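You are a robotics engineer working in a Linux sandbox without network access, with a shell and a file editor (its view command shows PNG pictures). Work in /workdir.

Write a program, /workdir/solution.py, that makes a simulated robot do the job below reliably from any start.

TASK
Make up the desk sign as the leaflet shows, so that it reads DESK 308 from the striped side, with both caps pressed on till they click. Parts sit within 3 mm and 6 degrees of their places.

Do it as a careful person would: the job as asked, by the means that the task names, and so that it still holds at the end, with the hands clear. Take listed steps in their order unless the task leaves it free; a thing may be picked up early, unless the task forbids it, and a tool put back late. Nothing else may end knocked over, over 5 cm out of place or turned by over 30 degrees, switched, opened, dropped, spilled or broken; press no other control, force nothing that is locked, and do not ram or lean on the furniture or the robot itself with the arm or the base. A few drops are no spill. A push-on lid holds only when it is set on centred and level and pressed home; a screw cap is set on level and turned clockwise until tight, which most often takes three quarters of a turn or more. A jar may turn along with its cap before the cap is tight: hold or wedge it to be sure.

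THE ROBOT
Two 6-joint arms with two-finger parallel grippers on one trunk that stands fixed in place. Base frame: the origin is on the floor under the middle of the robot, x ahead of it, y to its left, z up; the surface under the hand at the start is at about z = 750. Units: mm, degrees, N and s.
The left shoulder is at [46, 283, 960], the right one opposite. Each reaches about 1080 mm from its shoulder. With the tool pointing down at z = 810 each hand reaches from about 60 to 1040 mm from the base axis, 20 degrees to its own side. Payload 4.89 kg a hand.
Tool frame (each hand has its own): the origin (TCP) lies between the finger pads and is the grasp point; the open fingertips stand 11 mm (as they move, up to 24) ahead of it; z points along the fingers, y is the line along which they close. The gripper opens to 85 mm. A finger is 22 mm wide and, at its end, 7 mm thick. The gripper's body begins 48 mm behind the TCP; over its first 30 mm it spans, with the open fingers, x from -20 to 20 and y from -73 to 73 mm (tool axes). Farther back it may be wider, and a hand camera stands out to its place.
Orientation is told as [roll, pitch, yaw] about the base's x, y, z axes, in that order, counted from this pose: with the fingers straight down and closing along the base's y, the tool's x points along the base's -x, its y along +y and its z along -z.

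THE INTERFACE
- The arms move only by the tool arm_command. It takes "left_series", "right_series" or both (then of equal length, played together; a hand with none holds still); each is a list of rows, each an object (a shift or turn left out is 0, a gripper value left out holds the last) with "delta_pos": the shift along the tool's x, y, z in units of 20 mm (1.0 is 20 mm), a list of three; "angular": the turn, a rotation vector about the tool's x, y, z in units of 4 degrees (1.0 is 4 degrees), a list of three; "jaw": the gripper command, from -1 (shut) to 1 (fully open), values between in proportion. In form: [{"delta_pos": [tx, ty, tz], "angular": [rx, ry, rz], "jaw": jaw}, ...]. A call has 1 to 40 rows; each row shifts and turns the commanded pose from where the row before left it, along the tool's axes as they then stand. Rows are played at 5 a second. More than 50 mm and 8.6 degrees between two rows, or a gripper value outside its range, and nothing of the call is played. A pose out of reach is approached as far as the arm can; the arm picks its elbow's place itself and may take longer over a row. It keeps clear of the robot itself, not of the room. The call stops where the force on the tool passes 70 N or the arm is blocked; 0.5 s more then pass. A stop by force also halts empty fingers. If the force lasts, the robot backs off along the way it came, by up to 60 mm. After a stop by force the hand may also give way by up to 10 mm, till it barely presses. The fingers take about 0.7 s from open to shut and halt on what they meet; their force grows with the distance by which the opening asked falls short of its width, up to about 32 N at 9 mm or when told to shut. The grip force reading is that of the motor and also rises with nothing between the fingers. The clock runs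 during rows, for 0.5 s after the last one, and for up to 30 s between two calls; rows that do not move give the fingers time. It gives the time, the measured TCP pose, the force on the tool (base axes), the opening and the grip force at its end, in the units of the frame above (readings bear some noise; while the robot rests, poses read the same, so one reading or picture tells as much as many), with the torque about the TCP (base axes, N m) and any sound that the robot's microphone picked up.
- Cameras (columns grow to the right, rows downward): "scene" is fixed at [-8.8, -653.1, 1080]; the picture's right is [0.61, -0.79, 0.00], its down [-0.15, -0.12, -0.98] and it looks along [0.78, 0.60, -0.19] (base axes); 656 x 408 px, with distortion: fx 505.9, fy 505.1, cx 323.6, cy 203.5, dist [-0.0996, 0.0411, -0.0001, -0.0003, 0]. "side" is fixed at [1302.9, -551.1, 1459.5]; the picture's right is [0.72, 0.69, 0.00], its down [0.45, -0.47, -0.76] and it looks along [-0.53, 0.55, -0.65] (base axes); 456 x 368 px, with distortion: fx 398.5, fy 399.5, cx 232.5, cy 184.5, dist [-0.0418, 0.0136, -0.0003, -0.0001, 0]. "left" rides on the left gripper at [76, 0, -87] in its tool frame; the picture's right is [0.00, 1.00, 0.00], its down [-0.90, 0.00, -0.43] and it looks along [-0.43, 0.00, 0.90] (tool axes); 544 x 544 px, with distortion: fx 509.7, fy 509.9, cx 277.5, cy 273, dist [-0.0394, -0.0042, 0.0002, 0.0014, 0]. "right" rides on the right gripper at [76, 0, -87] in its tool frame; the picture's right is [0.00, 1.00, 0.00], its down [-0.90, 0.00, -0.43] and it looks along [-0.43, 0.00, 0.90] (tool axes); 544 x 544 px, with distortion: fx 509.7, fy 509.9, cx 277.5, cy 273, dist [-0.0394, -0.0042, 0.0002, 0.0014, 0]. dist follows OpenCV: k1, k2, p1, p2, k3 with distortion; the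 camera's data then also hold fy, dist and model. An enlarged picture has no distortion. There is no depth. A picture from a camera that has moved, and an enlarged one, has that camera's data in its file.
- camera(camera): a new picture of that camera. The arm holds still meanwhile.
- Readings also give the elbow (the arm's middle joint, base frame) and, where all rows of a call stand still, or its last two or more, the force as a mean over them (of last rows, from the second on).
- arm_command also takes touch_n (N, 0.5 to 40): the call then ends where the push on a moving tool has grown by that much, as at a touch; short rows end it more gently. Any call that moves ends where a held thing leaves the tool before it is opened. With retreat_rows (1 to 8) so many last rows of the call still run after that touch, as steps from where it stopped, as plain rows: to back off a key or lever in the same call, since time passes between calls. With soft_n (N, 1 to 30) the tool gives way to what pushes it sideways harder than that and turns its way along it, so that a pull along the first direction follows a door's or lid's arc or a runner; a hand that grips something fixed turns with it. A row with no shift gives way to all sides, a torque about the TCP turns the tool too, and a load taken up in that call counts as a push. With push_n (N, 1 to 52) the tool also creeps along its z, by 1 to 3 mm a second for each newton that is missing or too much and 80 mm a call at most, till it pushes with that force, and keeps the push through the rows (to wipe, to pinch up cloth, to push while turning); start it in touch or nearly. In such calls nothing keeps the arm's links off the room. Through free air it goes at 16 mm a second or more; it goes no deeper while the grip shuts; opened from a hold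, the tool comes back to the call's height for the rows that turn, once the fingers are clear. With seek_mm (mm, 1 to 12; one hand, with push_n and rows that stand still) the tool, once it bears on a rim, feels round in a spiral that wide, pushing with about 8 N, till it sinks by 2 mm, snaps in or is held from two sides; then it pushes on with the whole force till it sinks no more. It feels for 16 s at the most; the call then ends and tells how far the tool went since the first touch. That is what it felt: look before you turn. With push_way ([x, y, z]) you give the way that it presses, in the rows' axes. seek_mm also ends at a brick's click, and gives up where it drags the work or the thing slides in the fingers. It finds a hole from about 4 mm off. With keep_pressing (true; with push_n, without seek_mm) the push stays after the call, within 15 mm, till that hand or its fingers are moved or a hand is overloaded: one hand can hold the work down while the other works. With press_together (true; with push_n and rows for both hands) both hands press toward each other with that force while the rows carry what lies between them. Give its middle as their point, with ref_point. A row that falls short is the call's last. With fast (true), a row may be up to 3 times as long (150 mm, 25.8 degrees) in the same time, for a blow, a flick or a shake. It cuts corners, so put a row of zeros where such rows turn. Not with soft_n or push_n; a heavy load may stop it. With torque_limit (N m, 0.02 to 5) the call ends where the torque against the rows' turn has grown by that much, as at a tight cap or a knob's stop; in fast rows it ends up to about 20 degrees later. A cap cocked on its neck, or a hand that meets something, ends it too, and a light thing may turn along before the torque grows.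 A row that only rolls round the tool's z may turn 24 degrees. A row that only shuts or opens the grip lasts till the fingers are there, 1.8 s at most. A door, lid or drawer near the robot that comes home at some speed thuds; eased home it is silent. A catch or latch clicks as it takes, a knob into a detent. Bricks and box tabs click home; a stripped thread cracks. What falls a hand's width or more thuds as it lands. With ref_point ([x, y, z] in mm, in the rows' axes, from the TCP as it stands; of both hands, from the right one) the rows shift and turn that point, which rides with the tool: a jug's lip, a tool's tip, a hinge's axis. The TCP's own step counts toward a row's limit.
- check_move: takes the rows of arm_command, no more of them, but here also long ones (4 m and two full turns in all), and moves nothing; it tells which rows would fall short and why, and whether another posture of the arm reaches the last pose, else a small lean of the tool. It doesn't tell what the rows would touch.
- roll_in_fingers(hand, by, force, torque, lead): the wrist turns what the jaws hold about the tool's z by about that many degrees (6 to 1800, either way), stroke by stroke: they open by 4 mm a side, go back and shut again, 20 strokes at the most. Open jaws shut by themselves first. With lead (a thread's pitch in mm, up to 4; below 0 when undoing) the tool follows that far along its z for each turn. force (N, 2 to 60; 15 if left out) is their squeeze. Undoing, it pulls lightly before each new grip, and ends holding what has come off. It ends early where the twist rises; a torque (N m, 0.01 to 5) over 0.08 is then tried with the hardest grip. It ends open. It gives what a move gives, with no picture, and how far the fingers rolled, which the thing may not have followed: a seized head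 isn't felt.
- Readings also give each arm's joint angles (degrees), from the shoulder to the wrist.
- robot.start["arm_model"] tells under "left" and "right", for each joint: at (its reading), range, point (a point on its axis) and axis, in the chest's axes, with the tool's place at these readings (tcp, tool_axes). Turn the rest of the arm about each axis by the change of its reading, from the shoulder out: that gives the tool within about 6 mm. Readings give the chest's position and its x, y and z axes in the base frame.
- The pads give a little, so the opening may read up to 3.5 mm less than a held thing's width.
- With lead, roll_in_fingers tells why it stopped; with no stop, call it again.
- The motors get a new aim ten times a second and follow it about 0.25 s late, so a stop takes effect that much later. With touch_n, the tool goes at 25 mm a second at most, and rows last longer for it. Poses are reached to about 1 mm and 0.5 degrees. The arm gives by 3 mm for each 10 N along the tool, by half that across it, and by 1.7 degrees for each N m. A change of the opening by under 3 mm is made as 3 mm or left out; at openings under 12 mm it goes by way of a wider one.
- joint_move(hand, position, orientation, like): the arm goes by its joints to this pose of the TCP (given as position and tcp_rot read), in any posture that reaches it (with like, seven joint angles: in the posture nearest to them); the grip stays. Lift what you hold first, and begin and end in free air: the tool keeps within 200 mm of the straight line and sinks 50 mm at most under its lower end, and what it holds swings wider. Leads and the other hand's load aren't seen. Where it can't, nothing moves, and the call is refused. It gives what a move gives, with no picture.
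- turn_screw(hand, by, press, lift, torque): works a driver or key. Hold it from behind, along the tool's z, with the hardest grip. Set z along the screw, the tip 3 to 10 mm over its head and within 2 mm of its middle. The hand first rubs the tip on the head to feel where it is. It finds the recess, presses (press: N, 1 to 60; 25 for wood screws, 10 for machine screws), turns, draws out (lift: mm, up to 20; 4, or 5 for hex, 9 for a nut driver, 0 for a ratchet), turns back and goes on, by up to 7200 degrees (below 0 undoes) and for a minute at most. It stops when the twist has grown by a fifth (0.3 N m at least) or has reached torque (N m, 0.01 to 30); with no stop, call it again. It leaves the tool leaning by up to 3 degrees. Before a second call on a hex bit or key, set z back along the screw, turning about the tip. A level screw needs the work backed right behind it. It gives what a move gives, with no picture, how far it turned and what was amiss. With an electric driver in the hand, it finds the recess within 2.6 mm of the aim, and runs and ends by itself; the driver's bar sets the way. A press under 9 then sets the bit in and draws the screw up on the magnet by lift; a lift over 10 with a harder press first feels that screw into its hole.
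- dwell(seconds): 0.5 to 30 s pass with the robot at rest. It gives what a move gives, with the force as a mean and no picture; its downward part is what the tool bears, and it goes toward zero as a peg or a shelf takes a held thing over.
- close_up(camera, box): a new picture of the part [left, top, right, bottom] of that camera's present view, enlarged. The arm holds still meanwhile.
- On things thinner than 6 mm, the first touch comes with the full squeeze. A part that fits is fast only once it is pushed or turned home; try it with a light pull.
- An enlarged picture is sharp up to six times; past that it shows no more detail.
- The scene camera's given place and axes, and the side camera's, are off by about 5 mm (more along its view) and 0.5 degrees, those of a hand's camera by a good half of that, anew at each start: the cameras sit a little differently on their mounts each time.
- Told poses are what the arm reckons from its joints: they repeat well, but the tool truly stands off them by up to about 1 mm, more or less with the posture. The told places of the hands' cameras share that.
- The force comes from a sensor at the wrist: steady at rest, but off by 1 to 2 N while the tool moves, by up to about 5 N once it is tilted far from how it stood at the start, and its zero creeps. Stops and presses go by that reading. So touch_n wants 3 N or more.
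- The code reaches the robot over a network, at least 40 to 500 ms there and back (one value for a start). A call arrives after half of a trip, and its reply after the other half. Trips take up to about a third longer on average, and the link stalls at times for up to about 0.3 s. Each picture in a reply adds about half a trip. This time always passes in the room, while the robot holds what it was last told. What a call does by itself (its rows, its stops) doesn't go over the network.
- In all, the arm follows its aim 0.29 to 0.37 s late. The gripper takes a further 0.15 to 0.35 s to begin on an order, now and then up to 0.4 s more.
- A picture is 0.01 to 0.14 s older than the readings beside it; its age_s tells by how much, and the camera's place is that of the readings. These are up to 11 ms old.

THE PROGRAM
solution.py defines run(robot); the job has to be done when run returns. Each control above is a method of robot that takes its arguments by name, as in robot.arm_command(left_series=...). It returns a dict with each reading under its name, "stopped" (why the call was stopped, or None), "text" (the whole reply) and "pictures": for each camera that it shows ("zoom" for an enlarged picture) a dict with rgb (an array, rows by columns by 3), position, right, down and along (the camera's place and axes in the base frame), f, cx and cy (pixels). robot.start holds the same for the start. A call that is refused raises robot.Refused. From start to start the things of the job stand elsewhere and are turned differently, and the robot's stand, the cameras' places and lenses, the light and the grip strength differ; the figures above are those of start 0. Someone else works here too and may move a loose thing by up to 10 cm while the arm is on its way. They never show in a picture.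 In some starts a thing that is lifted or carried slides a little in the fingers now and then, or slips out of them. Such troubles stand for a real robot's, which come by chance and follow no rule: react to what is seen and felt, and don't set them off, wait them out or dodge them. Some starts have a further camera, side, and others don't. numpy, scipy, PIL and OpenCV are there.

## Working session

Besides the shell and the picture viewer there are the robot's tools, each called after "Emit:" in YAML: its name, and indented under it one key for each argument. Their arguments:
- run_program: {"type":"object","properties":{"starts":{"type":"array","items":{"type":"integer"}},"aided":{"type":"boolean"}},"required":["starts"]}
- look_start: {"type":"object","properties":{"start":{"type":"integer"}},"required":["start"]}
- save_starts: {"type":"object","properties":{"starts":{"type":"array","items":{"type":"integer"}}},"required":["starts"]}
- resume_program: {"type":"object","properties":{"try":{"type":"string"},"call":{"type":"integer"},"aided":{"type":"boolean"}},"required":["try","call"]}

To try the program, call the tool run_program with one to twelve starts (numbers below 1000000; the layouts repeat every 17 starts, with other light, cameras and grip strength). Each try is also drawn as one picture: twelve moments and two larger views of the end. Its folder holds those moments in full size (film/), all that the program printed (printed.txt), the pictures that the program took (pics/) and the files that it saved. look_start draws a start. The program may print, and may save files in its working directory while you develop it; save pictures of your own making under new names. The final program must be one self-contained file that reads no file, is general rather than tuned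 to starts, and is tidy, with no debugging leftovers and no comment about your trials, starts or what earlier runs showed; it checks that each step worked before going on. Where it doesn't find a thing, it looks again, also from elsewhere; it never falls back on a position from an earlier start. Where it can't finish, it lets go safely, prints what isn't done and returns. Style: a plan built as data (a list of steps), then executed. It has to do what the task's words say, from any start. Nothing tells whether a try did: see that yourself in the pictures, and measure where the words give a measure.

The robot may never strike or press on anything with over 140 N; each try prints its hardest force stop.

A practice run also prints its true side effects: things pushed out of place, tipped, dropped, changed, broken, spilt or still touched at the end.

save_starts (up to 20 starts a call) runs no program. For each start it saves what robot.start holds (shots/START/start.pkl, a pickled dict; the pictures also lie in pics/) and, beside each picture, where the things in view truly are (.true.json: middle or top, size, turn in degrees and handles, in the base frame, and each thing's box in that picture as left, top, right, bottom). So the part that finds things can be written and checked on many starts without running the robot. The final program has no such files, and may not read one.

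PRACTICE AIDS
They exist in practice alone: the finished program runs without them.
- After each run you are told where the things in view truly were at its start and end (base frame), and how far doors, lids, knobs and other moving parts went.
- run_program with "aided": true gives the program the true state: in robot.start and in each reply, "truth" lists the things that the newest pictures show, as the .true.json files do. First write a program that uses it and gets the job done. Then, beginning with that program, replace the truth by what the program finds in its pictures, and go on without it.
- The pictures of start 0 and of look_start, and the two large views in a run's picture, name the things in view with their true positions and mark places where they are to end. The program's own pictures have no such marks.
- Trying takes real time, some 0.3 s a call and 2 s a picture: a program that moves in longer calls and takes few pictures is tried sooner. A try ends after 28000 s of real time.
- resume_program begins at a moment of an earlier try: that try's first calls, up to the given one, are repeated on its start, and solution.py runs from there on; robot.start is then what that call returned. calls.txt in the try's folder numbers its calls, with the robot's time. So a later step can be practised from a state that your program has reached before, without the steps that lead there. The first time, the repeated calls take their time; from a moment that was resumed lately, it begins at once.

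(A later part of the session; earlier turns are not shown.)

```bash
cd /workdir && wc -l src/*.py && cat src/1_geometry.py src/2_vision.py
```

```text
  276 src/1_geometry.py
  205 src/2_vision.py
  259 src/3_finding.py
  259 src/4_motion.py
  122 src/5_planning.py
  356 src/6_job.py
 1477 total
"""Makes up the desk sign: DESK 3 0 8 into the stand, the top rail over the pins, both caps pressed home.

Everything is found with the hand cameras, by fitting the parts' edges to the pictures. Lengths are
in mm, angles in degrees and forces in N; a pose is a 4 x 4 matrix. In a part's own axes x runs along
the text, z is up, and the printed or striped side faces -y.
"""
import functools
import itertools
from collections import namedtuple
from dataclasses import dataclass

import cv2
import numpy as np
from scipy import ndimage
from scipy.optimize import least_squares
from scipy.spatial.transform import Rotation

# ---------------------------------------------------------------------------------------------------
# The plan
# ---------------------------------------------------------------------------------------------------

# seat: the part's middle in the stand's axes; depth: how far it goes into its slot or onto its pin.
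Step = namedtuple('Step', 'name part seat depth clicks')

PLAN = [
    Step('the DESK tile in its slot', 'DESK', (-58.2, 0, 44), 11, False),
    Step('the 3 tile in its slot', '3', (4.6, 0, 44), 11, False),
    Step('the 0 tile in its slot', '0', (43.4, 0, 44), 11, False),
    Step('the 8 tile in its slot', '8', (82.2, 0, 44), 11, False),
    Step('the top rail on the posts', 'rail', (0, 0, 75), 22, False),
    Step('the left cap pressed on', 'cap', (-110, 0, 89.75), 8, True),
    Step('the right cap pressed on', 'cap', (110, 0, 89.75), 8, True),
]

DESK = 750.0


class Trouble(Exception):
    """Something did not go as expected; the desk has to be looked over again."""


# ---------------------------------------------------------------------------------------------------
# Geometry
# ---------------------------------------------------------------------------------------------------

X, Y, Z = np.eye(3)


def norm(vectors):
    return np.linalg.norm(vectors, axis=-1)


def unit(vectors):
    return vectors / np.maximum(norm(vectors), 1e-9)[..., None]


def frame(position=(0, 0, 0), turn=(0, 0, 0)):
    """A pose from a position and either a rotation vector or a rotation matrix."""
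    pose = np.eye(4)
    pose[:3, :3] = turn if np.ndim(turn) == 2 else cv2.Rodrigues(np.radians(turn))[0]
    pose[:3, 3] = position
    return pose


def inverse(pose):
    return frame(-pose[:3, 3] @ pose[:3, :3], pose[:3, :3].T)


def apply(pose, points):
    return np.asarray(points) @ pose[:3, :3].T + pose[:3, 3]


def shifted(pose, shift):
    return frame(pose[:3, 3] + shift, pose[:3, :3])


def turned(pose, turn, about):
    return frame(about, turn) @ shifted(pose, -np.asarray(about))


def turn_of(pose):
    return Rotation.from_matrix(pose[:3, :3]).as_rotvec(degrees=True)


def bearing(vector):
    return np.degrees(np.arctan2(vector[1], vector[0]))


Box = namedtuple('Box', 'pose half')


def box(corner, opposite):
    return Box(frame(np.add(corner, opposite) / 2), np.abs(np.subtract(opposite, corner)) / 2)


def placed(boxes, pose):
    return [Box(pose @ each.pose, each.half) for each in boxes]


def surface(solid, spacing):
    """A grid of points over the faces of a box, its corners included."""
    grid = np.array(list(itertools.product(
        *(np.linspace(-half, half, 2 + int(2 * half / spacing)) for half in solid.half))))
    return apply(solid.pose, grid[(np.abs(grid) >= solid.half - 1e-6).any(axis=1)])


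def distances(points, boxes):
    """For each point, the distance to the nearest box (0 inside one)."""
    nearest = np.full(len(points), np.inf)
    for pose, half in boxes:
        outside = np.abs((points - pose[:3, 3]) @ pose[:3, :3]) - half
        nearest = np.minimum(nearest, norm(np.maximum(outside, 0)))
    return nearest


def near(boxes, point, reach):
    return [solid for solid in boxes if distances(point[None], [solid])[0] < reach]


def hidden(points, eye, boxes, inset=0.0):
    """For each point, whether a box lies between it and the eye."""
    covered = np.zeros(len(points), bool)
    for pose, half in boxes:
        start = (points - pose[:3, 3]) @ pose[:3, :3]
        way = (eye - points) @ pose[:3, :3] + 1e-9
        near, far = (inset - half - start) / way, (half - inset - start) / way
        enter, leave = np.minimum(near, far).max(axis=1), np.maximum(near, far).min(axis=1)
        covered |= (enter < leave) & (leave > 0) & (enter < 1)
    return covered


# ---------------------------------------------------------------------------------------------------
# The shapes of the things
# ---------------------------------------------------------------------------------------------------

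def line(start, end, spacing, dark=None):
    """Samples of an edge, as rows of: point, direction, way to its dark side (zero if not known)."""
    start, end = np.array(start, float), np.array(end, float)
    count = max(1, round(norm(end - start) / spacing))
    points = start + (np.arange(count)[:, None] + 0.5) / count * (end - start)
    inward = 0 * points if dark is None else unit(dark - points)
    return np.hstack([points, np.tile(unit(end - start), (count, 1)), inward])


def loop(corners, dark=False):
    """Samples round a closed outline; short sides are sampled more densely than long ones."""
    corners = np.array(corners, float)
    return np.vstack([line(a, b, np.clip(norm(b - a) / 14, 0.9, 6), corners.mean(axis=0) if dark else None)
                      for a, b in zip(corners, np.roll(corners, 1, axis=0))])


def rectangle(x0, x1, y0, y1, z, dark=False):
    return loop([(x0, y0, z), (x1, y0, z), (x1, y1, z), (x0, y1, z)], dark)


def ring(middle, radius, count):
    angles = np.arange(count) * 2 * np.pi / count
    return middle + radius * np.stack([np.cos(angles), np.sin(angles), 0 * angles], axis=1)


def creases(solid, inset):
    """Samples of the twelve edges of a box."""
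    x, y, z = solid.half - inset
    rows = [rectangle(-x, x, -y, y, level) for level in (-z, z)]
    rows += [line((a, b, -z), (a, b, z), z / 6) for a in (-x, x) for b in (-y, y)]
    return np.vstack(rows) + np.r_[solid.pose[:3, 3], np.zeros(6)]


@dataclass(eq=False)
class Shape:
    """A dark convex thing is known by the outline of its hull, any other by its marked edges."""
    boxes: list
    edges: np.ndarray = None
    hull: np.ndarray = None

    @property
    def half(self):
        return self.boxes[0].half

    def outline(self, camera):
        """Edge samples as seen by a camera whose pose is given in the shape's axes."""
        if self.hull is None:
            return self.edges
        seen = apply(inverse(camera), self.hull)
        flat = 1000 * seen[:, :2] / np.maximum(seen[:, 2:], 1)
        return loop(self.hull[cv2.convexHull(flat.astype(np.float32), returnPoints=False)[:, 0]], dark=True)


def stand_shape():
    posts = [box((side * 102, -8, 12), (side * 118, 8, 68)) for side in (-1, 1)]
    pins = [box((side * 107, -3, 68), (side * 113, 3, 90)) for side in (-1, 1)]
    edges = [rectangle(-118, 118, -31, -23, 12.2, dark=True)] + [creases(post, 0.15) for post in posts]
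    edges += [line((-102, y, 27), (102, y, 27), 8) for y in (-7.65, 7.65)]
    edges += [rectangle(a, b, -2.8, 2.8, 27) for a, b in ((-100.6, -15.8), (-13.8, 23), (25, 61.8), (63.8, 100.6))]
    return Shape([box((-128, -36, 0), (128, 36, 12)), box((-103, -8, 10), (103, 8, 27))] + posts + pins,
                 edges=np.vstack(edges))


def tile_shape(width):
    half = np.array([width / 2, 2.5, 28])
    corners = np.array(list(itertools.product((-1, 1), repeat=3)))
    return Shape([box(-half, half)], hull=np.vstack([corners * (half - 0.55 * (1 - axis)) for axis in (X, Y, Z)]))


def rail_shape():
    bar = box((-118, -8, -7), (118, 8, 7))
    holes = [loop(ring((x, 0, z), 3.35, 20), dark=True) for x in (-110, 110) for z in (-7, 7)]
    groove = [line((-100, y, -7), (100, y, -7), 5) for y in (-2.85, 2.85)]
    return Shape([bar], edges=np.vstack([creases(bar, 0.25)] + holes + groove))


def cap_shape():
    profile = ((7.9, -7.75), (7.9, 5.2), (7.4, 6.4), (4.5, 7.4), (1, 7.75))
    return Shape([box((-7.8, -7.8, -7.75), (7.8, 7.8, 7.75))],
                 hull=np.vstack([ring(z * Z, radius, 40) for radius, z in profile]))


def block_shape(length):
    wood = box((-length / 2, -24, 0), (length / 2, 24, 18))
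    return Shape([wood], edges=creases(wood, 0.3))


STAND, RAIL, CAP = stand_shape(), rail_shape(), cap_shape()
WORD_TILE, DIGIT_TILE = tile_shape(84), tile_shape(36)
TILES = (WORD_TILE, DIGIT_TILE)
BLOCK_SLOTS = {
    block_shape(210): ((-75, DIGIT_TILE), (0, WORD_TILE), (75, DIGIT_TILE)),
    block_shape(170): ((-55, DIGIT_TILE), (0, DIGIT_TILE), (55, DIGIT_TILE)),
}


def shape_of(part):
    return {'DESK': WORD_TILE, 'rail': RAIL, 'cap': CAP}.get(part, DIGIT_TILE)


@dataclass(eq=False)
class Thing:
    shape: Shape
    pose: np.ndarray
    label: str = ''

    @property
    def position(self):
        return self.pose[:3, 3]

    @property
    def corners(self):
        return np.vstack([surface(solid, 1000) for solid in solids([self])])


def solids(things):
    return [solid for thing in things for solid in placed(thing.shape.boxes, thing.pose)]


def fingertip(opening):
    """How far the fingertips stand ahead of the TCP."""
    return np.sqrt(57 ** 2 - (opening / 2 - 6) ** 2) - 33


def gripper_boxes(opening):
    """The gripper in its tool's axes, the two pads first."""
    gap, tip = opening / 2, fingertip(opening)
    finger = [(11, gap, gap + 7, tip - 37.5, tip), (8, gap + 7, gap + 13, tip - 40, tip - 6),
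              (14, gap + 0.5, gap + 29, tip - 56, tip - 37), (19.5, min(gap + 1, 7), max(gap + 14, 20), -84, tip - 56),
              (6, 20, max(63, gap + 32), -94, tip - 50)]
    return ([box((-x, side * y0, z0), (x, side * y1, z1)) for x, y0, y1, z0, z1 in finger for side in (-1, 1)]
            + [box((-20, -42, -100), (20, 42, -48)), box((-38, -38, -190), (38, 38, -100)),
               box((-55, -17, -122), (-30, 17, -84))])


CAMERA = frame((76, 0, -87), np.array([[0, 1, 0], [-0.9025, 0, -0.4307], [-0.4307, 0, 0.9025]]).T)
CAMERA_BOX = Box(CAMERA @ frame((0, 0, -14)), np.array([15, 14, 14]))

# Where chair, partition and divider may be.
ROOM = [box((0, -900, 0), (410, 900, DESK + 125)), box((1215, -900, 0), (1500, 900, DESK + 290)),
        box((480, -900, 0), (1500, -690, DESK + 225))]
# ---------------------------------------------------------------------------------------------------
# Pictures, and fitting shapes to them
# ---------------------------------------------------------------------------------------------------

class View:
    """An undistorted picture. mount, the true camera in the told camera's axes, is shared with the hand."""

    def __init__(self, picture, mount, blockers):
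        axes = np.array([picture['right'], picture['down'], picture['along']]).T
        self.told = frame(picture['position'], Rotation.from_matrix(axes).as_matrix())
        self.mount, self.blockers = mount, blockers
        self.focal = picture['f']
        self.centre = np.array([picture['cx'], picture['cy']]) - 0.5
        self.rgb = np.asarray(picture['rgb'], np.float32)

    @property
    def camera(self):
        return self.told @ self.mount

    @property
    def eye(self):
        return self.camera[:3, 3]

    def scale(self, point):
        """Pixels to the mm at a point."""
        return self.focal / max((point - self.eye) @ self.camera[:3, 2], 30)

    def project(self, points, camera=None):
        seen = apply(inverse(self.camera if camera is None else camera), points)
        return seen[..., :2] / np.maximum(seen[..., 2:], 1) * self.focal + self.centre

    def ray(self, pixels):
        flat = (np.asarray(pixels) - self.centre) / self.focal
        return unit(flat @ self.camera[:3, :2].T + self.camera[:3, 2])

    def ground(self, pixels, height):
        """Where the pixels' rays meet the level plane so far above the desk."""
        way = self.ray(pixels)
        return self.eye + way * (DESK + height - self.eye[2]) / np.minimum(way[..., 2:], -0.05)

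    def beside(self, boxes, margin):
        """1 where the picture shows none of the boxes."""
        rows, columns = self.rgb.shape[:2]
        pixels = np.stack(np.meshgrid(np.arange(1.5, columns, 4), np.arange(1.5, rows, 4)), axis=-1)
        covered = hidden(self.eye + 2000 * self.ray(pixels).reshape(-1, 3), self.eye, boxes, -margin)
        return np.float32(cv2.resize(np.float32(covered).reshape(pixels.shape[:2]), (columns, rows)) < 0.1)

    def clear(self):
        """1 where the picture shows something else than the gripper or its own rim."""
        return np.pad(self.beside(self.blockers, 1.2)[3:-3, 3:-3], 3)

    def darker(self, share):
        """1 where the picture has under that share of the desk's brightness, with print and glints filled in."""
        red = cv2.GaussianBlur(self.rgb[..., 0], (0, 0), 0.8)
        patches = ndimage.label(red > share * np.percentile(red[self.clear > 0], 75))[0]
        small = np.bincount(patches.ravel()) < 500 * self.scale(self.ground(self.centre, 20)) ** 2
        return np.float32((patches == 0) | small[patches]) * self.clear

    def dark(self):
        """1 where the picture is as dark as tiles and caps are."""
        return self.darker(0.52)

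    def sees(self, points, boxes=()):
        return (self.value(self.clear, points) > 0) & ~hidden(points, self.eye, boxes, 0.45)

    def value(self, image, points):
        """An image's values at the pixels that show the points."""
        pixels = np.clip(np.rint(self.project(points)), 0, np.array(image.shape[1::-1]) - 1).astype(int)
        return image[pixels[..., 1], pixels[..., 0]]

    def sample(self, pixels, image=None):
        """The picture's values (or another image's) at a two-dimensional array of pixels."""
        return cv2.remap(self.rgb if image is None else image, pixels.astype(np.float32), None,
                         cv2.INTER_LINEAR, borderMode=cv2.BORDER_REPLICATE)


def nudged(pose, change):
    """The pose after a small shift and turn in its own axes."""
    return pose @ frame(change[:3], change[3:])


class Trace:
    """How strong an edge the picture has at each distance across a shape's visible edges."""

    STEP = 0.5
    FAINT = 0.018

    def __init__(self, view, shape, pose, reach, boxes):
        rows = shape.outline(inverse(pose) @ view.camera)
        own = placed(shape.boxes, pose) if shape.hull is None else []
        rows = rows[view.sees(apply(pose, rows[:, :3]), list(boxes) + own)]
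        self.view, self.points = view, rows[:, :3]
        if not len(rows):
            return
        self.scale = view.scale(apply(pose, self.points.mean(axis=0)))
        self.pixels = view.project(apply(pose, self.points))
        along = unit(view.project(apply(pose, self.points + 0.1 * rows[:, 3:6])) - self.pixels)
        self.across = along[:, ::-1] * (1, -1)
        darker = np.sign(self.offsets(view.project(apply(pose, self.points + 0.1 * rows[:, 6:]))))
        self.slopes = np.stack([self.offsets(view.project(apply(nudged(pose, change), self.points))) / 0.1
                                for change in 0.1 * np.eye(6)], axis=1)

        self.middle = int((reach * self.scale + 5) / self.STEP)
        steps = np.arange(-self.middle, self.middle + 1) * self.STEP
        lines = self.pixels[:, None] + steps[:, None] * self.across[:, None]
        profile = np.mean([view.sample(lines + side * along[:, None]) for side in (-1.5, -0.5, 0.5, 1.5)], axis=0)
        rise = ndimage.gaussian_filter1d(profile, 1.6, axis=1, order=1) / self.STEP
        rise /= profile.mean(axis=(1, 2), keepdims=True) + 40
        self.strength = np.sqrt((rise ** 2).mean(axis=2)) * (darker[:, None] * rise.sum(axis=2) <= 0)

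    def offsets(self, pixels):
        return ((pixels - self.pixels) * self.across).sum(axis=1)

    def merit(self, changes, slack):
        """For each change of pose, how many samples come within slack (mm) of an edge."""
        clear = self.strength ** 2 / (self.strength ** 2 + (2.5 * self.FAINT) ** 2)
        width = 1 + 2 * int(slack * self.scale / self.STEP)
        clear = ndimage.uniform_filter1d(ndimage.maximum_filter1d(clear, width, axis=1), width, axis=1)
        index = np.rint(changes @ self.slopes.T / self.STEP + self.middle).astype(int)
        return clear[np.arange(len(clear)), np.clip(index, 0, 2 * self.middle)].sum(axis=1)

    def snap(self, slack):
        """Picks the edge that is strong and near for each sample; found is nan where there is none."""
        low, mid, high = self.strength[:, :-2], self.strength[:, 1:-1], self.strength[:, 2:]
        place = np.arange(1 - self.middle, self.middle) + (low - high) / np.minimum(2 * (low - 2 * mid + high), -1e-9)
        away = place * self.STEP / max(slack * self.scale, 1.2)
        peaks = (mid > low) & (mid >= high) & (mid > self.FAINT) & (np.abs(away) < 2)
        best = np.arange(len(mid)), np.where(peaks, mid / (1 + away ** 2), 0).argmax(axis=1)
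        self.found = np.where(peaks[best], place[best] * self.STEP, np.nan)
        return self

    def misses(self, pose, camera=None):
        """Pixels between the shape's edges at this pose and the edges found; nan where there is none."""
        return self.offsets(self.view.project(apply(pose, self.points), camera)) - self.found

    def hits(self, pose):
        return np.abs(self.misses(pose)) < max(0.9, 0.35 * self.scale)


def trace_all(views, shape, pose, reach, boxes):
    traces = [Trace(view, shape, pose, reach, boxes) for view in views]
    return [trace for trace in traces if len(trace.points) >= 8]


def solve(misses, spread):
    """The changes, each about as large as its spread, that bring the misses to zero, outliers aside."""
    spread = np.array(spread, float)
    free = np.eye(len(spread))[spread > 0] * spread

    def residuals(values):
        off = np.nan_to_num(np.concatenate(misses(values @ free))) / 0.5
        return np.r_[np.sign(off) * np.sqrt(np.log1p(off ** 2)), 2 * values]

    def slopes(values):
        here = residuals(values)
        return np.stack([(residuals(values + step) - here) / 1e-4 for step in 1e-4 * np.eye(len(free))], axis=1)

    return least_squares(residuals, np.zeros(len(free)), slopes, max_nfev=30).x @ free


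# support: the share of the visible edge samples that were found; weakest: the same for the worst-fixed direction.
Fit = namedtuple('Fit', 'pose support weakest samples traces', defaults=(0.0, 0.0, 0, ()))


def fit(shape, pose, views, spread, boxes=()):
    """Fits a shape to the views. spread: how far off the pose may be along and about its own axes."""
    spread = np.array(spread, float)
    lever = np.radians([norm(np.delete(shape.half, axis)) for axis in range(3)])
    doubt = max(spread[:3].max(), (spread[3:] * lever).max())
    random = np.random.default_rng(0)
    share = 1.0
    while share * doubt > 0.7:
        traces = trace_all(views, shape, pose, 2 * share * doubt, boxes)
        if not traces:
            return Fit(pose)
        changes = random.uniform(-share, share, (2500, 6)) * spread
        merit = sum(trace.merit(changes, share * doubt / 9) for trace in traces)
        pose = nudged(pose, changes[merit.argmax()])
        share /= 3
    for slack in (0.6, 0.3):
        traces = [trace.snap(slack) for trace in trace_all(views, shape, pose, 2 * slack, boxes)]
        if not traces:
            return Fit(pose)
        pose = nudged(pose, solve(lambda change: [trace.misses(nudged(pose, change)) for trace in traces], spread))
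    hits = np.concatenate([trace.hits(pose) for trace in traces])
    weight = unit(np.vstack([trace.slopes[:, :3] for trace in traces]))[:, spread[:3] >= 1] ** 2
    weakest = (hits @ weight / (weight.sum(axis=0) + 0.5)).min(initial=1.0)
    return Fit(pose, hits.mean(), weakest, len(hits), traces)


def calibrate(fits, mount):
    """Corrects a camera's mount so that fits of one level thing from several sides agree; gives its pose."""
    traces = [each.traces[0] for each in fits]
    pose = frame(np.r_[fits[0].pose[:2, 3], DESK], bearing(fits[0].pose[:3, 0]) * Z)

    def misses(change):
        return [trace.misses(nudged(pose, change[:6]), trace.view.told @ nudged(mount, change[6:])) for trace in traces]

    spread = np.array([20, 20, 0.3, 0, 0, 5, 4, 4, 6, 0.4, 0.4, 0.4])
    rough = solve(lambda change: [each / 12 for each in misses(change)], spread)
    change = rough + solve(lambda change: misses(rough + change), spread / 4)
    mount[:] = nudged(mount, change[6:])
    return nudged(pose, change[:6])
```

```bash
cd /workdir && cat src/3_finding.py src/4_motion.py
```

```text
# ---------------------------------------------------------------------------------------------------
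# Finding the things
# ---------------------------------------------------------------------------------------------------

# The tiles' print, 2 mm to a character; its middle lies 4 mm above the tile's.
PRINT = """
    ...#####...  ...#####...  ...#####...  .#########.  ...#####...  ............................
    ..#######..  ..#######..  .########..  .#########.  ..#######..  ............................
    .#########.  .#########.  .#########.  .#########.  .#########.  ............................
    .###...###.  .###...###.  .###...###.  .###.......  .###...###.  ............................
    .......###.  ####...####  .###...###.  .###.......  .###.......  .#####...####..####..##..##.
    ......###..  ###.....###  .####.####.  .########..  .###.###...  .######..##...##.###.##.##..
    ....####...  ###.....###  ..#######..  .#########.  .#########.  .#...##..#....###....##.##..
    ....#####..  ###.....###  .#########.  .####..###.  .#########.  .#....#..####..####..####...
    ......####.  ###.....###  .###...###.  .......####  .###...###.  .#...##..##......###.####...
    .......###.  ####...####  .###...###.  .......####  .###...###.  .##..##..#....##..##.##.##..
    .###...###.  .###...###.  .###...###.  .###...###.  .###...###.  .#####...####..####..##..##.
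    .#########.  .#########.  .#########.  .#########.  .#########.  .###.....####...##....#...#.
    ..#######..  ..#######..  .########..  ..#######..  ..#######..  ............................
    ...#####...  ...#####...  ...#####...  ...#####...  ...#####...  ............................
"""
GLYPHS = {label: np.float32([[mark == '#' for mark in row] for row in rows]) for label, rows in
          zip(('3', '0', '8', '5', '6', 'DESK'), zip(*(row.split() for row in PRINT.strip().splitlines())))}

CELL = 2.0
GRID = np.stack(np.meshgrid(np.arange(370, 1250, CELL), np.arange(-690, 690, CELL), [DESK], indexing='ij'), -1)[:, :, 0]


def find_leaflet(views):
    """The leaflet as a leaning slab, from print that is matched between the views; None if there is none."""
    sift = cv2.SIFT_create(contrastThreshold=0.02)
    features = [(view, *sift.detectAndCompute(np.uint8(view.rgb.mean(axis=2)), np.uint8(view.clear))) for view in views]
    points = []
    for (a, keys_a, marks_a), (b, keys_b, marks_b) in itertools.combinations(features, 2):
        if min(len(keys_a), len(keys_b)) < 2 or norm(a.eye - b.eye) < 150:
            continue
        for match, second in cv2.BFMatcher().knnMatch(marks_a, marks_b, k=2):
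            if match.distance < 0.75 * second.distance:
                rays = np.c_[a.ray(keys_a[match.queryIdx].pt), -b.ray(keys_b[match.trainIdx].pt)]
                ranges = np.linalg.lstsq(rays, b.eye - a.eye, rcond=None)[0]
                point = a.eye + ranges[0] * rays[:, 0]
                if norm(rays @ ranges + a.eye - b.eye) < 10 and 150 < ranges[0] < 1100 and 20 < point[2] - DESK < 280:
                    points.append(point)
    if len(points) < 30:
        return None
    points, faces = np.array(points), []
    for heading in range(0, 360, 2):
        axes = (frame(turn=heading * Z) @ frame(turn=-25 * X))[:3, :3]
        depths = np.sort(points @ axes[:, 1])
        counts = np.searchsorted(depths, depths + 12) - np.arange(len(depths))
        faces.append((counts.max(), depths[counts.argmax()] + 6, axes))
    _, depth, axes = max(faces, key=lambda face: face[0])
    left, right = np.percentile(points[np.abs(points @ axes[:, 1] - depth) < 6] @ axes[:, 0], (1, 99))
    middle = axes @ ((left + right) / 2, depth, (DESK + 133 - depth * axes[2, 1]) / axes[2, 2])
    half = np.clip(420 - (right - left) / 2, 215, 270)
    return Thing(Shape([box((-half, -6, -150), (half, 150, 152))]), frame(middle, axes), 'leaflet')


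def edge_chart(views, height):
    """For eight directions, how well the views agree on an edge over each cell of the desk, at a height."""
    total, count = np.zeros((8, *GRID.shape[:2]), np.float32), 0.5
    for view in views:
        pixels = view.project(GRID + height * Z)
        valid = cv2.erode(np.floor(view.sample(pixels, view.clear)), np.ones((5, 5)))
        shade = cv2.GaussianBlur(np.log(view.sample(pixels, view.rgb.mean(axis=2)) + 20), (0, 0), 0.6)
        size, angle = cv2.cartToPolar(*np.gradient(shade))
        size = valid * size ** 2 / (size ** 2 + 0.04 ** 2)
        for index, layer in enumerate(total):
            agreement = np.maximum(-np.cos(2 * angle - np.float32(index * np.pi / 4)), 0)
            layer += cv2.dilate(size * agreement ** 2, None)
        count = count + valid
    return np.uint16(100 * total / count)


def likely_poses(shape, views, boxes, lift=0.0):
    """Poses at which the level edges of a shape match the views, best first, none of them within a box."""
    rows = shape.edges[(np.abs(shape.edges[:, 5]) < 0.1) & (shape.edges[:, 2] > 1)]
    rows = rows[::max(1, len(rows) // 100)]
    heights = np.rint(rows[:, 2] + lift)
    rim = int(norm(rows[:, :2]).max() / CELL) + 2
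    charts = {height: np.pad(edge_chart(views, height), ((0, 0), (rim, rim), (rim, rim))) for height in set(heights)}
    size = GRID.shape[:2]
    best, headings = np.zeros(size, np.uint16), np.zeros(size)
    for heading in np.arange(0, 360 if shape is STAND else 180, 2.0):
        pose = frame(turn=heading * Z)
        cells = np.rint(apply(pose, rows[:, :3])[:, :2] / CELL).astype(int) + rim
        directions = np.rint(bearing(apply(pose, rows[:, 3:6]).T) / 22.5).astype(int) % 8
        score = np.zeros(size, np.uint16)
        for height, direction, (row, column) in zip(heights, directions, cells):
            score += charts[height][direction, row:row + size[0], column:column + size[1]]
        headings[score > best] = heading
        best = np.maximum(best, score)
    peaks = np.argwhere((best == ndimage.maximum_filter(best, 15)) & (best > 0.5 * best.max()))
    peaks = [tuple(peak) for peak in peaks[distances(GRID[tuple(peaks.T)] + (lift + 3) * Z, boxes) > 0]]
    return [frame(GRID[peak] + lift * Z, headings[peak] * Z) for peak in sorted(peaks, key=best.item)[:-6:-1]]


def level_spread(pose, shift, turn):
    """The freedom of a thing that stays on what it lies on."""
    up = np.arange(3) == np.abs(pose[2, :3]).argmax()
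    return np.r_[shift * ~up, turn * up]


def darkness(points, views, masks, boxes):
    """For each point, the share of the views of it whose masks mark it dark, and the number of those views."""
    seen = np.array([view.sees(points, boxes) for view in views])
    dark = np.array([view.value(mask, points) for view, mask in zip(views, masks)])
    return (dark * seen).sum(axis=0) / np.maximum(seen.sum(axis=0), 1), seen.sum(axis=0)


def is_wood(thing, views):
    points = surface(solids([thing])[0], 8)
    colours = np.vstack([view.value(view.rgb, points[view.sees(points)]) / np.percentile(view.rgb, 70, axis=(0, 1))
                         for view in views])
    return np.mean(colours[:, 0] > 1.35 * colours[:, 2]) > 0.35


def find_blocks(views, known):
    """The slotted blocks, and the tiles that stand in them."""
    boxes, things = solids(known), []
    fits = [(shape, fit(shape, pose, views, (4, 4, 0, 0, 0, 2), boxes)) for shape in BLOCK_SLOTS
            for pose in likely_poses(shape, views, boxes) if is_wood(Thing(shape, pose), views)]
    for shape, found in sorted(fits, key=lambda each: -each[1].support - each[1].weakest):
        block = Thing(shape, found.pose, 'block')
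        if any(thing.shape is shape or norm(thing.position - block.position) < 45 for thing in things):
            continue
        things.append(block)
        for x, tile_shape in BLOCK_SLOTS[shape]:
            tile = Thing(tile_shape, block.pose @ frame((x, 0, 34)))
            face = surface(Box(tile.pose @ frame(10 * Z), tile_shape.half - (3, 2.5, 13)), 5)
            if darkness(face, views, [view.dark for view in views], boxes)[0].mean() > 0.5:
                read_tile(tile, views, boxes)
                things.append(tile)
    return things


def find_rail(views, known):
    """The rail on the desk, or lying across something low; a list of one or none."""
    boxes = solids(known)
    for lift, spread in ((7, (4, 4, 1.5, 0, 0, 2)), (19, (12, 12, 10, 0, 9, 4)),
                         (36, (16, 16, 12, 0, 18, 5)), (86, (14, 14, 14, 0, 9, 4))):
        fits = [fit(RAIL, pose, views, spread, boxes) for pose in likely_poses(RAIL, views, ROOM + boxes, lift)]
        fits = [each for each in fits if each.support > 0.4 and each.weakest > 0.3
                and (distances(apply(each.pose, np.outer(np.linspace(-115, 115, 24), X)), boxes) > 3).all()]
        if fits:
            return [Thing(RAIL, max(fits, key=lambda each: each.support).pose, 'rail')]
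    return []


def find_spots(views, known, shade, agreement):
    """Dark things besides the known ones, largest first: upright caps as such, all others as spots."""
    boxes = solids(known)
    dark_boxes = solids(thing for thing in known if thing.shape.edges is None or thing.shape is STAND and shade > 0.5)
    masks = [view.darker(shade) for view in views]
    strange = [cv2.morphologyEx(mask * view.beside(dark_boxes, 2), cv2.MORPH_OPEN, np.ones((4, 4)))
               for view, mask in zip(views, masks)]
    cells = GRID[:, :, None] + np.outer(np.arange(4, 100, 5), Z)
    solid = np.zeros(cells.shape[:3], bool)
    for level in range(cells.shape[2]):
        votes = sum(view.sample(view.project(cells[::2, ::2, level]), mask) for view, mask in zip(views, strange))
        patches = ndimage.label(cv2.resize(votes, GRID.shape[1::-1]) > 1.4)[0]
        chosen = (np.bincount(patches.ravel()) < 6000)[patches]
        share, count = darkness(cells[chosen, level], views, masks, boxes)
        solid[chosen, level] = (share > agreement) & (count >= 2) & (distances(cells[chosen, level], boxes) > 2)
    groups = ndimage.label(ndimage.binary_dilation(solid, np.ones((3, 3, 1))), np.ones((3, 3, 3)))[0][solid]
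    cells, things = cells[solid], []
    for points in sorted((cells[groups == index] for index in set(groups)), key=len, reverse=True):
        low, high, middle = points.min(axis=0) - 3, points.max(axis=0) + 3, points.mean(axis=0)
        borne = np.minimum(distances(points, boxes), points[:, 2] - DESK).min() < 8
        if len(points) < 50 or not borne or (high - low).max() > 140:
            continue
        foot = points[points[:, 2] < low[2] + 9].mean(axis=0)
        cap = fit(CAP, frame(np.r_[foot[:2], DESK + CAP.half[2]]), views, (4, 4, 0, 0, 0, 0), boxes)
        if cap.weakest > 0.5 and (high - low).max() < 45:
            things.append(Thing(CAP, cap.pose, 'cap'))
        else:
            things.append(Thing(Shape([box(low - middle, high - middle)]), frame(middle), 'spot'))
    return things


def read_tile(tile, views, boxes):
    """Reads a tile's print and turns its axes to match; the label is left empty if no print is seen."""
    readings = [(0.5, '', tile.pose)]
    for view, turn, (label, glyph) in itertools.product(views, (0 * X, 180 * X, 180 * Y, 180 * Z), GLYPHS.items()):
        pose = tile.pose @ frame(turn=turn)
        facing = -pose[:3, 1] @ unit(view.eye - tile.position)
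        if shape_of(label) is not tile.shape or facing < 0.3:
            continue
        model = cv2.GaussianBlur(np.pad(np.kron(glyph, np.ones((2, 2), np.float32)), 2), (0, 0), 0.9)
        down, across = np.indices(np.add(model.shape, 6))
        points = apply(pose, np.stack([across - across.mean(), 0 * down - 2.5, 4 + down.mean() - down], axis=-1))
        if view.sees(points[::4, ::4].reshape(-1, 3), boxes).mean() > 0.85:
            face = view.sample(view.project(points))[..., 1]
            readings.append((cv2.matchTemplate(face, model, cv2.TM_CCOEFF_NORMED).max(), label, pose))
    _, tile.label, tile.pose = max(readings, key=lambda reading: reading[0])


def enclose(shape, middle, views, boxes):
    """The pose near a point at which a dark shape best keeps within the dark of all views."""
    fields = [cv2.distanceTransform(np.uint8(view.dark == 0), cv2.DIST_L2, 3) / view.scale(middle) for view in views]
    marks = shape.hull[:80:5] if shape is CAP else surface(Box(np.eye(4), shape.half - 0.5), 60)
    random = np.random.default_rng(0)
    turns, places = Rotation.random(2000, random), np.tile(middle, (2000, 1))
    for doubt in np.geomspace(0.3 * shape.half.max(), 0.3, 16):
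        turns = Rotation.from_rotvec(random.normal(0, doubt / norm(shape.half), (2000, 3))) * turns
        places = places + random.normal(0, doubt / 2, (2000, 3))
        points = (marks @ turns.as_matrix().transpose(0, 2, 1) + places[:, None]).reshape(-1, 3)
        costs = sum(np.where(view.sees(points, boxes), np.minimum(view.value(field, points), 10), 1 + doubt)
                    for view, field in zip(views, fields)) + np.maximum(DESK - points[:, 2], 0)
        kept = np.repeat(costs.reshape(2000, -1).sum(axis=1).argsort()[:100], 20)
        turns, places = turns[kept], places[kept]
    return frame(places[0], turns[0].as_matrix())


def rested(shape, pose):
    """The pose made exactly level where it nearly is, and then set on the desk or a block's slot if it is near."""
    if shape is CAP and abs(pose[2, 2]) < 0.98:
        pose = pose @ frame(turn=bearing(pose[2, :3]) * Z)
    axis = np.abs(pose[2, :3]).argmax()
    lean = np.degrees(np.cross(pose[:3, axis] * np.sign(pose[2, axis]), Z))
    if norm(lean) > {CAP: 12, RAIL: 1.5}.get(shape, 4):
        return pose
    pose = turned(pose, lean, pose[:3, 3])
    gap = pose[2, 3] - shape.half[axis] - DESK
    drop = min(gap, gap - 6, key=abs)
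    return shifted(pose, -drop * Z) if abs(drop) < 2.5 else pose


def identify(thing, views, boxes):
    """Settles what a thing is and how it lies, from close views of it; tells whether that worked."""
    boxes = near(boxes, thing.position, 160)

    def guesses():
        if thing.shape in (RAIL, CAP, *TILES):
            yield thing.shape, thing.pose
        for shape in () if thing.shape is RAIL else (CAP, DIGIT_TILE, WORD_TILE):
            yield shape, enclose(shape, thing.position, views, boxes)

    for shape, pose in guesses():
        rolls, spread = {RAIL: ((0, 90, 180, 270), (4, 4, 2, 2, 1, 2)),
                         CAP: ((0,), (3, 3, 1.5, 4, 4, 0))}.get(shape, ((0,), (3, 3, 2, 3, 3, 3)))
        best = max((fit(shape, pose @ frame(turn=roll * X), views, spread, boxes) for roll in rolls),
                   key=lambda each: (each.support - 0.45) * each.samples)
        if best.support > (0.7 if shape is CAP else 0.5) and best.weakest > 0.35 and best.samples > 22 * len(views):
            thing.shape, thing.pose = shape, rested(shape, best.pose)
            thing.label = {RAIL: 'rail', CAP: 'cap'}.get(shape, '')
            if shape in TILES:
                read_tile(thing, views, boxes)
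            return True
    return False


def free_radius(views):
    """For each cell, how far round it the views show nothing but bare desk."""
    bright, seen = 0, 0
    for view in views:
        pixels = view.project(GRID)
        bright, seen = bright + view.sample(pixels, view.clear - view.dark), seen + view.sample(pixels, view.clear)
    return CELL * ndimage.distance_transform_edt(np.pad(bright > 0.7 * seen + 0.1, 1))[1:-1, 1:-1]
# ---------------------------------------------------------------------------------------------------
# The arms
# ---------------------------------------------------------------------------------------------------

# slack: how much farther the arm could stretch; twist: the last joint; links: points along wrist and forearm.
Posture = namedtuple('Posture', 'slack twist links')


class Arm:
    """The kinematics of one arm, elbow up, from the robot's own model of it."""

    def __init__(self, model, chest):
        points, axes = np.array(model['point']), np.array(model['axis'])
        side = axes[1] * np.sign(axes[1][1])
        flat = points - np.outer(points @ side, side)
        self.base = points[0] + chest
        self.offset = (points[6] - points[0]) @ side
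        self.upper, self.fore = norm(flat[3] - flat[1]), norm(flat[4] - flat[3])
        self.knuckle = abs((points[6] - points[4]) @ axes[5])
        self.tool = abs((model['tcp'] - points[5]) @ axes[6])

    def wrist_axes(self, position, pointing):
        """The wrist's middle, the normal of the arm's plane and the direction of the last link but one."""
        wrist = position - self.tool * pointing
        out = (wrist - self.base)[:2]
        heading = np.arctan2(out[1], out[0]) - np.arcsin(np.clip(self.offset / norm(out), -1, 1))
        side = np.array([-np.sin(heading), np.cos(heading), 0])
        return wrist, side, unit(np.cross(pointing, side))

    def posture(self, pose):
        wrist, side, link = self.wrist_axes(pose[:3, 3], pose[:3, 2])
        bend = wrist - self.knuckle * link
        end = bend - self.offset * side
        span = norm(end - self.base)
        opening = np.arccos(np.clip((self.upper ** 2 + span ** 2 - self.fore ** 2) / (2 * self.upper * span), -1, 1))
        way = (end - self.base) / span
        elbow = self.base + self.upper * (np.cos(opening) * way + np.sin(opening) * np.cross(way, side))
        twist = np.degrees(np.arctan2(link @ pose[:3, 1], -link @ pose[:3, 0]))
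        links = np.vstack([np.linspace(wrist, bend, 3), np.linspace(bend, end, 4), np.linspace(end, elbow, 8)])
        return Posture(self.upper + self.fore - span, twist, links)

    def reaches(self, pose, slack=4.0):
        posture = self.posture(pose)
        return posture.slack >= slack and abs(posture.twist) <= 170 and posture.links[0, 0] > 270

    def raised(self, pose, height):
        """The pose lifted to a height, and drawn in toward the shoulder as far as the reach needs."""
        pose = shifted(pose, max(0, height - pose[2, 3]) * Z)
        inward = unit((self.base - pose[:3, 3]) * (1, 1, 0))
        for _ in range(80):
            if self.posture(pose).slack >= 3:
                break
            pose = shifted(pose, 4 * inward)
        return pose

    def sweep(self, start, end, pace):
        """Poses, one to a row, from start to end, with the last joint kept within its range."""
        twists = self.posture(start).twist, self.posture(end).twist

        def between(share):
            mix = start + share * (end - start)
            pointing = unit(mix[:3, 2])
            link = self.wrist_axes(mix[:3, 3], pointing)[2]
            straight = frame(mix[:3, 3], np.array([-link, np.cross(link, pointing), pointing]).T)
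            return straight @ frame(turn=(twists[0] + share * (twists[1] - twists[0])) * Z)

        probes = [between(share) for share in np.linspace(0, 1, 7)]
        turn = 6 * max(norm(turn_of(inverse(a) @ b)) for a, b in zip(probes, probes[1:]))
        count = int(np.ceil(max(norm(end[:3, 3] - start[:3, 3]) / pace, turn / 7.5) - 0.01))
        return [between((row + 1) / count) for row in range(count)]


@functools.lru_cache(maxsize=None)
def hand_points(opening):
    """Points over the hand, and the room that each of them needs."""
    boxes = gripper_boxes(opening) + [CAMERA_BOX]
    groups = [surface(solid, 5 if index < 2 else 8 if index < 6 else 16) for index, solid in enumerate(boxes)]
    room = [np.full(len(group), 0.8 if index < 2 else 2 if index < 8 else 5) for index, group in enumerate(groups)]
    return np.vstack(groups), np.concatenate(room)


class Hand:
    """One arm with its gripper and camera. load is the thing it holds, with its pose in the tool's axes."""

    LINK_RADIUS = 55

    def __init__(self, robot, side):
        self.robot, self.side = robot, side
        self.arm = Arm(robot.start['arm_model'][side], np.array(robot.start['chest position']))
        self.rest = frame((330, 1.15 * self.arm.base[1], DESK + 380), 180 * Y)
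        self.mount = np.eye(4)
        self.calibrated = False
        self.camera_offsets = []
        self.load = None
        self.sounds = ''
        self.read(robot.start)
        self.aim = self.pose

    def read(self, reply):
        turn = Rotation.from_euler('xyz', reply[f'{self.side}_tcp_rot'], degrees=True).as_matrix()
        self.pose = frame(reply[f'{self.side}_position'], turn @ np.diag([-1.0, 1.0, -1.0]))
        self.opening = reply[f'{self.side}_gripper_width']
        self.sounds += ' ' + str(reply.get('heard') or '')

    def clicked(self):
        return 'snap' in self.sounds or 'click' in self.sounds

    def held_pose(self):
        return self.pose @ self.load.pose

    def command(self, rows, **options):
        """Plays rows; tells whether they were stopped."""
        try:
            reply = self.robot.arm_command(**{f'{self.side}_series': rows}, **options)
        except self.robot.Refused as refusal:
            self.aim = self.pose
            raise Trouble(f'the {self.side} arm refused a move: {refusal}') from None
        self.read(reply)
        if reply['stopped'] or 'push_n' in options:
            self.aim = self.pose
        if self.load and self.opening < 2:
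            label, self.load = self.load.label, None
            raise Trouble(f'the {label or "tile"} slipped out of the fingers')
        return bool(reply['stopped'])

    def follow(self, path, settle=0, **options):
        """Goes through poses, one to a row; tells whether the hand was stopped on the way."""
        rows = []
        for pose in path:
            step = inverse(self.aim) @ pose
            rows.append({'delta_pos': (step[:3, 3] / 20).tolist(), 'angular': (turn_of(step) / 4).tolist()})
            self.aim = pose
        rows += [{}] * settle
        return any(self.command(rows[first:first + 40], **options) for first in range(0, len(rows), 40))

    def feel(self, goal, force=6, pace=5):
        """Moves in a straight line till it touches something; tells whether it did."""
        return self.follow(self.arm.sweep(self.aim, goal, pace), touch_n=force)

    def sink(self, height, force):
        """Goes slowly straight down to a height or till it touches something; tells whether it did."""
        return self.feel(shifted(self.aim, (height - self.aim[2, 3]) * Z), force, pace=1.5)

    def push(self, force, rub=0):
        """Presses straight down, and meanwhile rubs round a circle of that radius."""
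        path = [shifted(self.aim, offset) for offset in ring(0, rub, 7 + round(2 * rub))] + [self.aim]
        self.follow(path, push_n=force, push_way=(-self.aim[2, :3]).tolist())

    def glide(self, path):
        """Follows a path through free air to its end. The aim is drawn toward where the hand really gets."""
        for _ in range(3):
            if path and self.follow(path, settle=1):
                self.follow([], settle=4)
                raise Trouble(f'the {self.side} arm was stopped on its way')
            drift = inverse(self.aim) @ self.pose
            if norm(drift[:3, 3]) < 2.5:
                self.aim = self.aim @ frame(0.4 * drift[:3, 3], 0.4 * turn_of(drift))
                return
            path, self.aim = self.arm.sweep(self.pose, self.aim, 10), self.pose
        raise Trouble(f'the {self.side} arm fell short')

    def move(self, goal, pace=10):
        self.glide(self.arm.sweep(self.aim, goal, pace))

    def clearance(self, pose, opening, boxes, cargo=()):
        """The least room, beyond what is needed, between hand, arm and cargo and the boxes or the desk."""
        points, room = hand_points(round(opening))
        links = self.arm.posture(pose).links
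        points = np.vstack([apply(pose, np.vstack([points, *cargo])), links])
        room = np.r_[room, np.zeros(len(points) - len(room) - len(links)), np.full(len(links), self.LINK_RADIUS)]
        return (np.minimum(distances(points, boxes), points[:, 2] - DESK) - room).min()

    def cargo(self):
        """Points over the load, as it is held and as it would hang after sliding down in the fingers."""
        if not self.load:
            return []
        points = apply(self.load.pose, surface(self.load.shape.boxes[0], 10))
        return [points, points - self.pose[2, :3] * min(35, 2 * self.load.shape.half[2])]

    def travel(self, goal, boxes):
        """Goes to a pose by the lowest way that keeps well clear of the boxes."""
        start, cargo = self.aim, self.cargo()
        ends = [(pose, self.clearance(pose, self.opening, boxes, cargo)) for pose in (start, goal)]
        over = frame((600, self.arm.base[1] / 2, 0), 180 * Y)

        def margin(pose):
            wanted = min(min(room, 20) - 1 + 0.3 * (norm(pose[:2, 3] - end[:2, 3]) + norm(turn_of(inverse(end) @ pose)))
                         for end, room in ends)
            return self.clearance(pose, self.opening, boxes, cargo) - min(wanted, 25)

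        ways = []
        for detour, height in itertools.product(([], [over]), (130, 170, 220, 290)):
            knots = [start] + [self.arm.raised(pose, DESK + height) for pose in [start] + detour + [goal]] + [goal]
            path = [pose for a, b in zip(knots, knots[1:]) for pose in self.arm.sweep(a, b, 25 if cargo else 35)]
            ways.append((min(map(margin, path), default=0), path))
            if ways[-1][0] >= 0:
                break
        least, path = max(ways, key=lambda way: way[0])
        if least < -15:
            raise Trouble(f'the {self.side} arm has no clear way')
        self.glide(path)

    def align(self, goal, points):
        """Brings points of the tool over their places at a goal. Tiny moves are coarse, so it hops there anew."""
        for attempt in range(6):
            if norm((apply(self.pose, points) - apply(goal, points))[:, :2]).max() > 0.5 + 0.05 * attempt:
                self.glide([shifted(goal, 5 * goal[:3, 1] + 3 * Z), goal])

    def open(self, opening):
        if self.load or abs(opening - self.opening) > 3:
            self.load = None
            self.command([{'jaw': opening / 42.5 - 1}])

    def shut(self):
        self.command([{'jaw': -1}])

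    def look(self, points=None):
        """Takes a picture: of all that the camera sees, or enlarged round some points."""
        sample = self.robot.start['pictures'][self.side]
        size = np.array(sample['rgb'].shape[1::-1])
        low, high = 0 * size, size
        if points is not None:
            seen = apply(inverse(self.pose @ CAMERA @ self.mount), points)
            pixels = np.clip(seen[:, :2] / np.maximum(seen[:, 2:], 1) * sample['f'] + (sample['cx'], sample['cy']), 0, size)
            side = np.clip(np.ptp(pixels, axis=0).max() + 60, 130, size.min())
            low = np.clip((pixels.min(axis=0) + pixels.max(axis=0) - side) / 2, 0, size - side)
            high = low + side
        reply = self.robot.close_up(camera=self.side, box=[int(value) for value in (*low, *high)])
        view = View(reply['pictures']['zoom'], self.mount, placed(gripper_boxes(self.opening), self.pose))
        self.camera_offsets.append(inverse(view.told) @ self.pose)
        self.pose = view.told @ np.mean(self.camera_offsets, axis=0)
        return view

    def gauge(self, view):
        """Trues the load's place between the fingers from a view of it upright; gives how far it has slid down."""
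        shape, held = self.load.shape, self.held_pose()
        best = max((fit(shape, shifted(held, -slide * Z), [view], (0, 1, 2, 0, 0, 0))
                    for slide in np.arange(0, min(40, 2 * shape.half[2]), 3)), key=lambda each: each.support + each.weakest)
        if best.support < 0.8:
            return 0
        self.load.pose = self.load.pose @ frame((inverse(held) @ best.pose)[1, 3] * Y)
        return max(0, held[2, 3] - best.pose[2, 3])

    def lookout(self, pose, asides, boxes):
        """The first of some poses beside this one that has room round it, else the roomiest."""
        poses = [self.arm.raised(shifted(pose, aside), DESK + 120) for aside in asides]
        return max(poses, key=lambda each: min(12, self.clearance(each, self.opening, boxes, self.cargo()[:1])))

    def viewpoint(self, target, heading, tilt, distance, boxes):
        """(How far off, the tool's pose) for the nearest thing to a look along heading, tilt from plumb."""
        camera = frame(target, heading * Z) @ frame(turn=(180 - tilt) * Y) @ frame(turn=90 * Z) @ frame(-distance * Z)
        ideal = camera @ inverse(CAMERA)
        hinge = unit(np.cross(Z, self.arm.base - target))
        options = itertools.product(range(0, 90, 6), (0, 15, -15, 30, -30, 60, -60, 90, -90))
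        for lean, swing in sorted(options, key=lambda option: option[0] + 0.6 * abs(option[1])):
            pose = turned(turned(ideal, swing * Z, target), lean * hinge, target)
            if pose[2, 2] < -0.55 and self.arm.reaches(pose, 12) and self.clearance(pose, 85, boxes, self.cargo()) > 25:
                return lean + 0.6 * abs(swing), pose
        return np.inf, None
```

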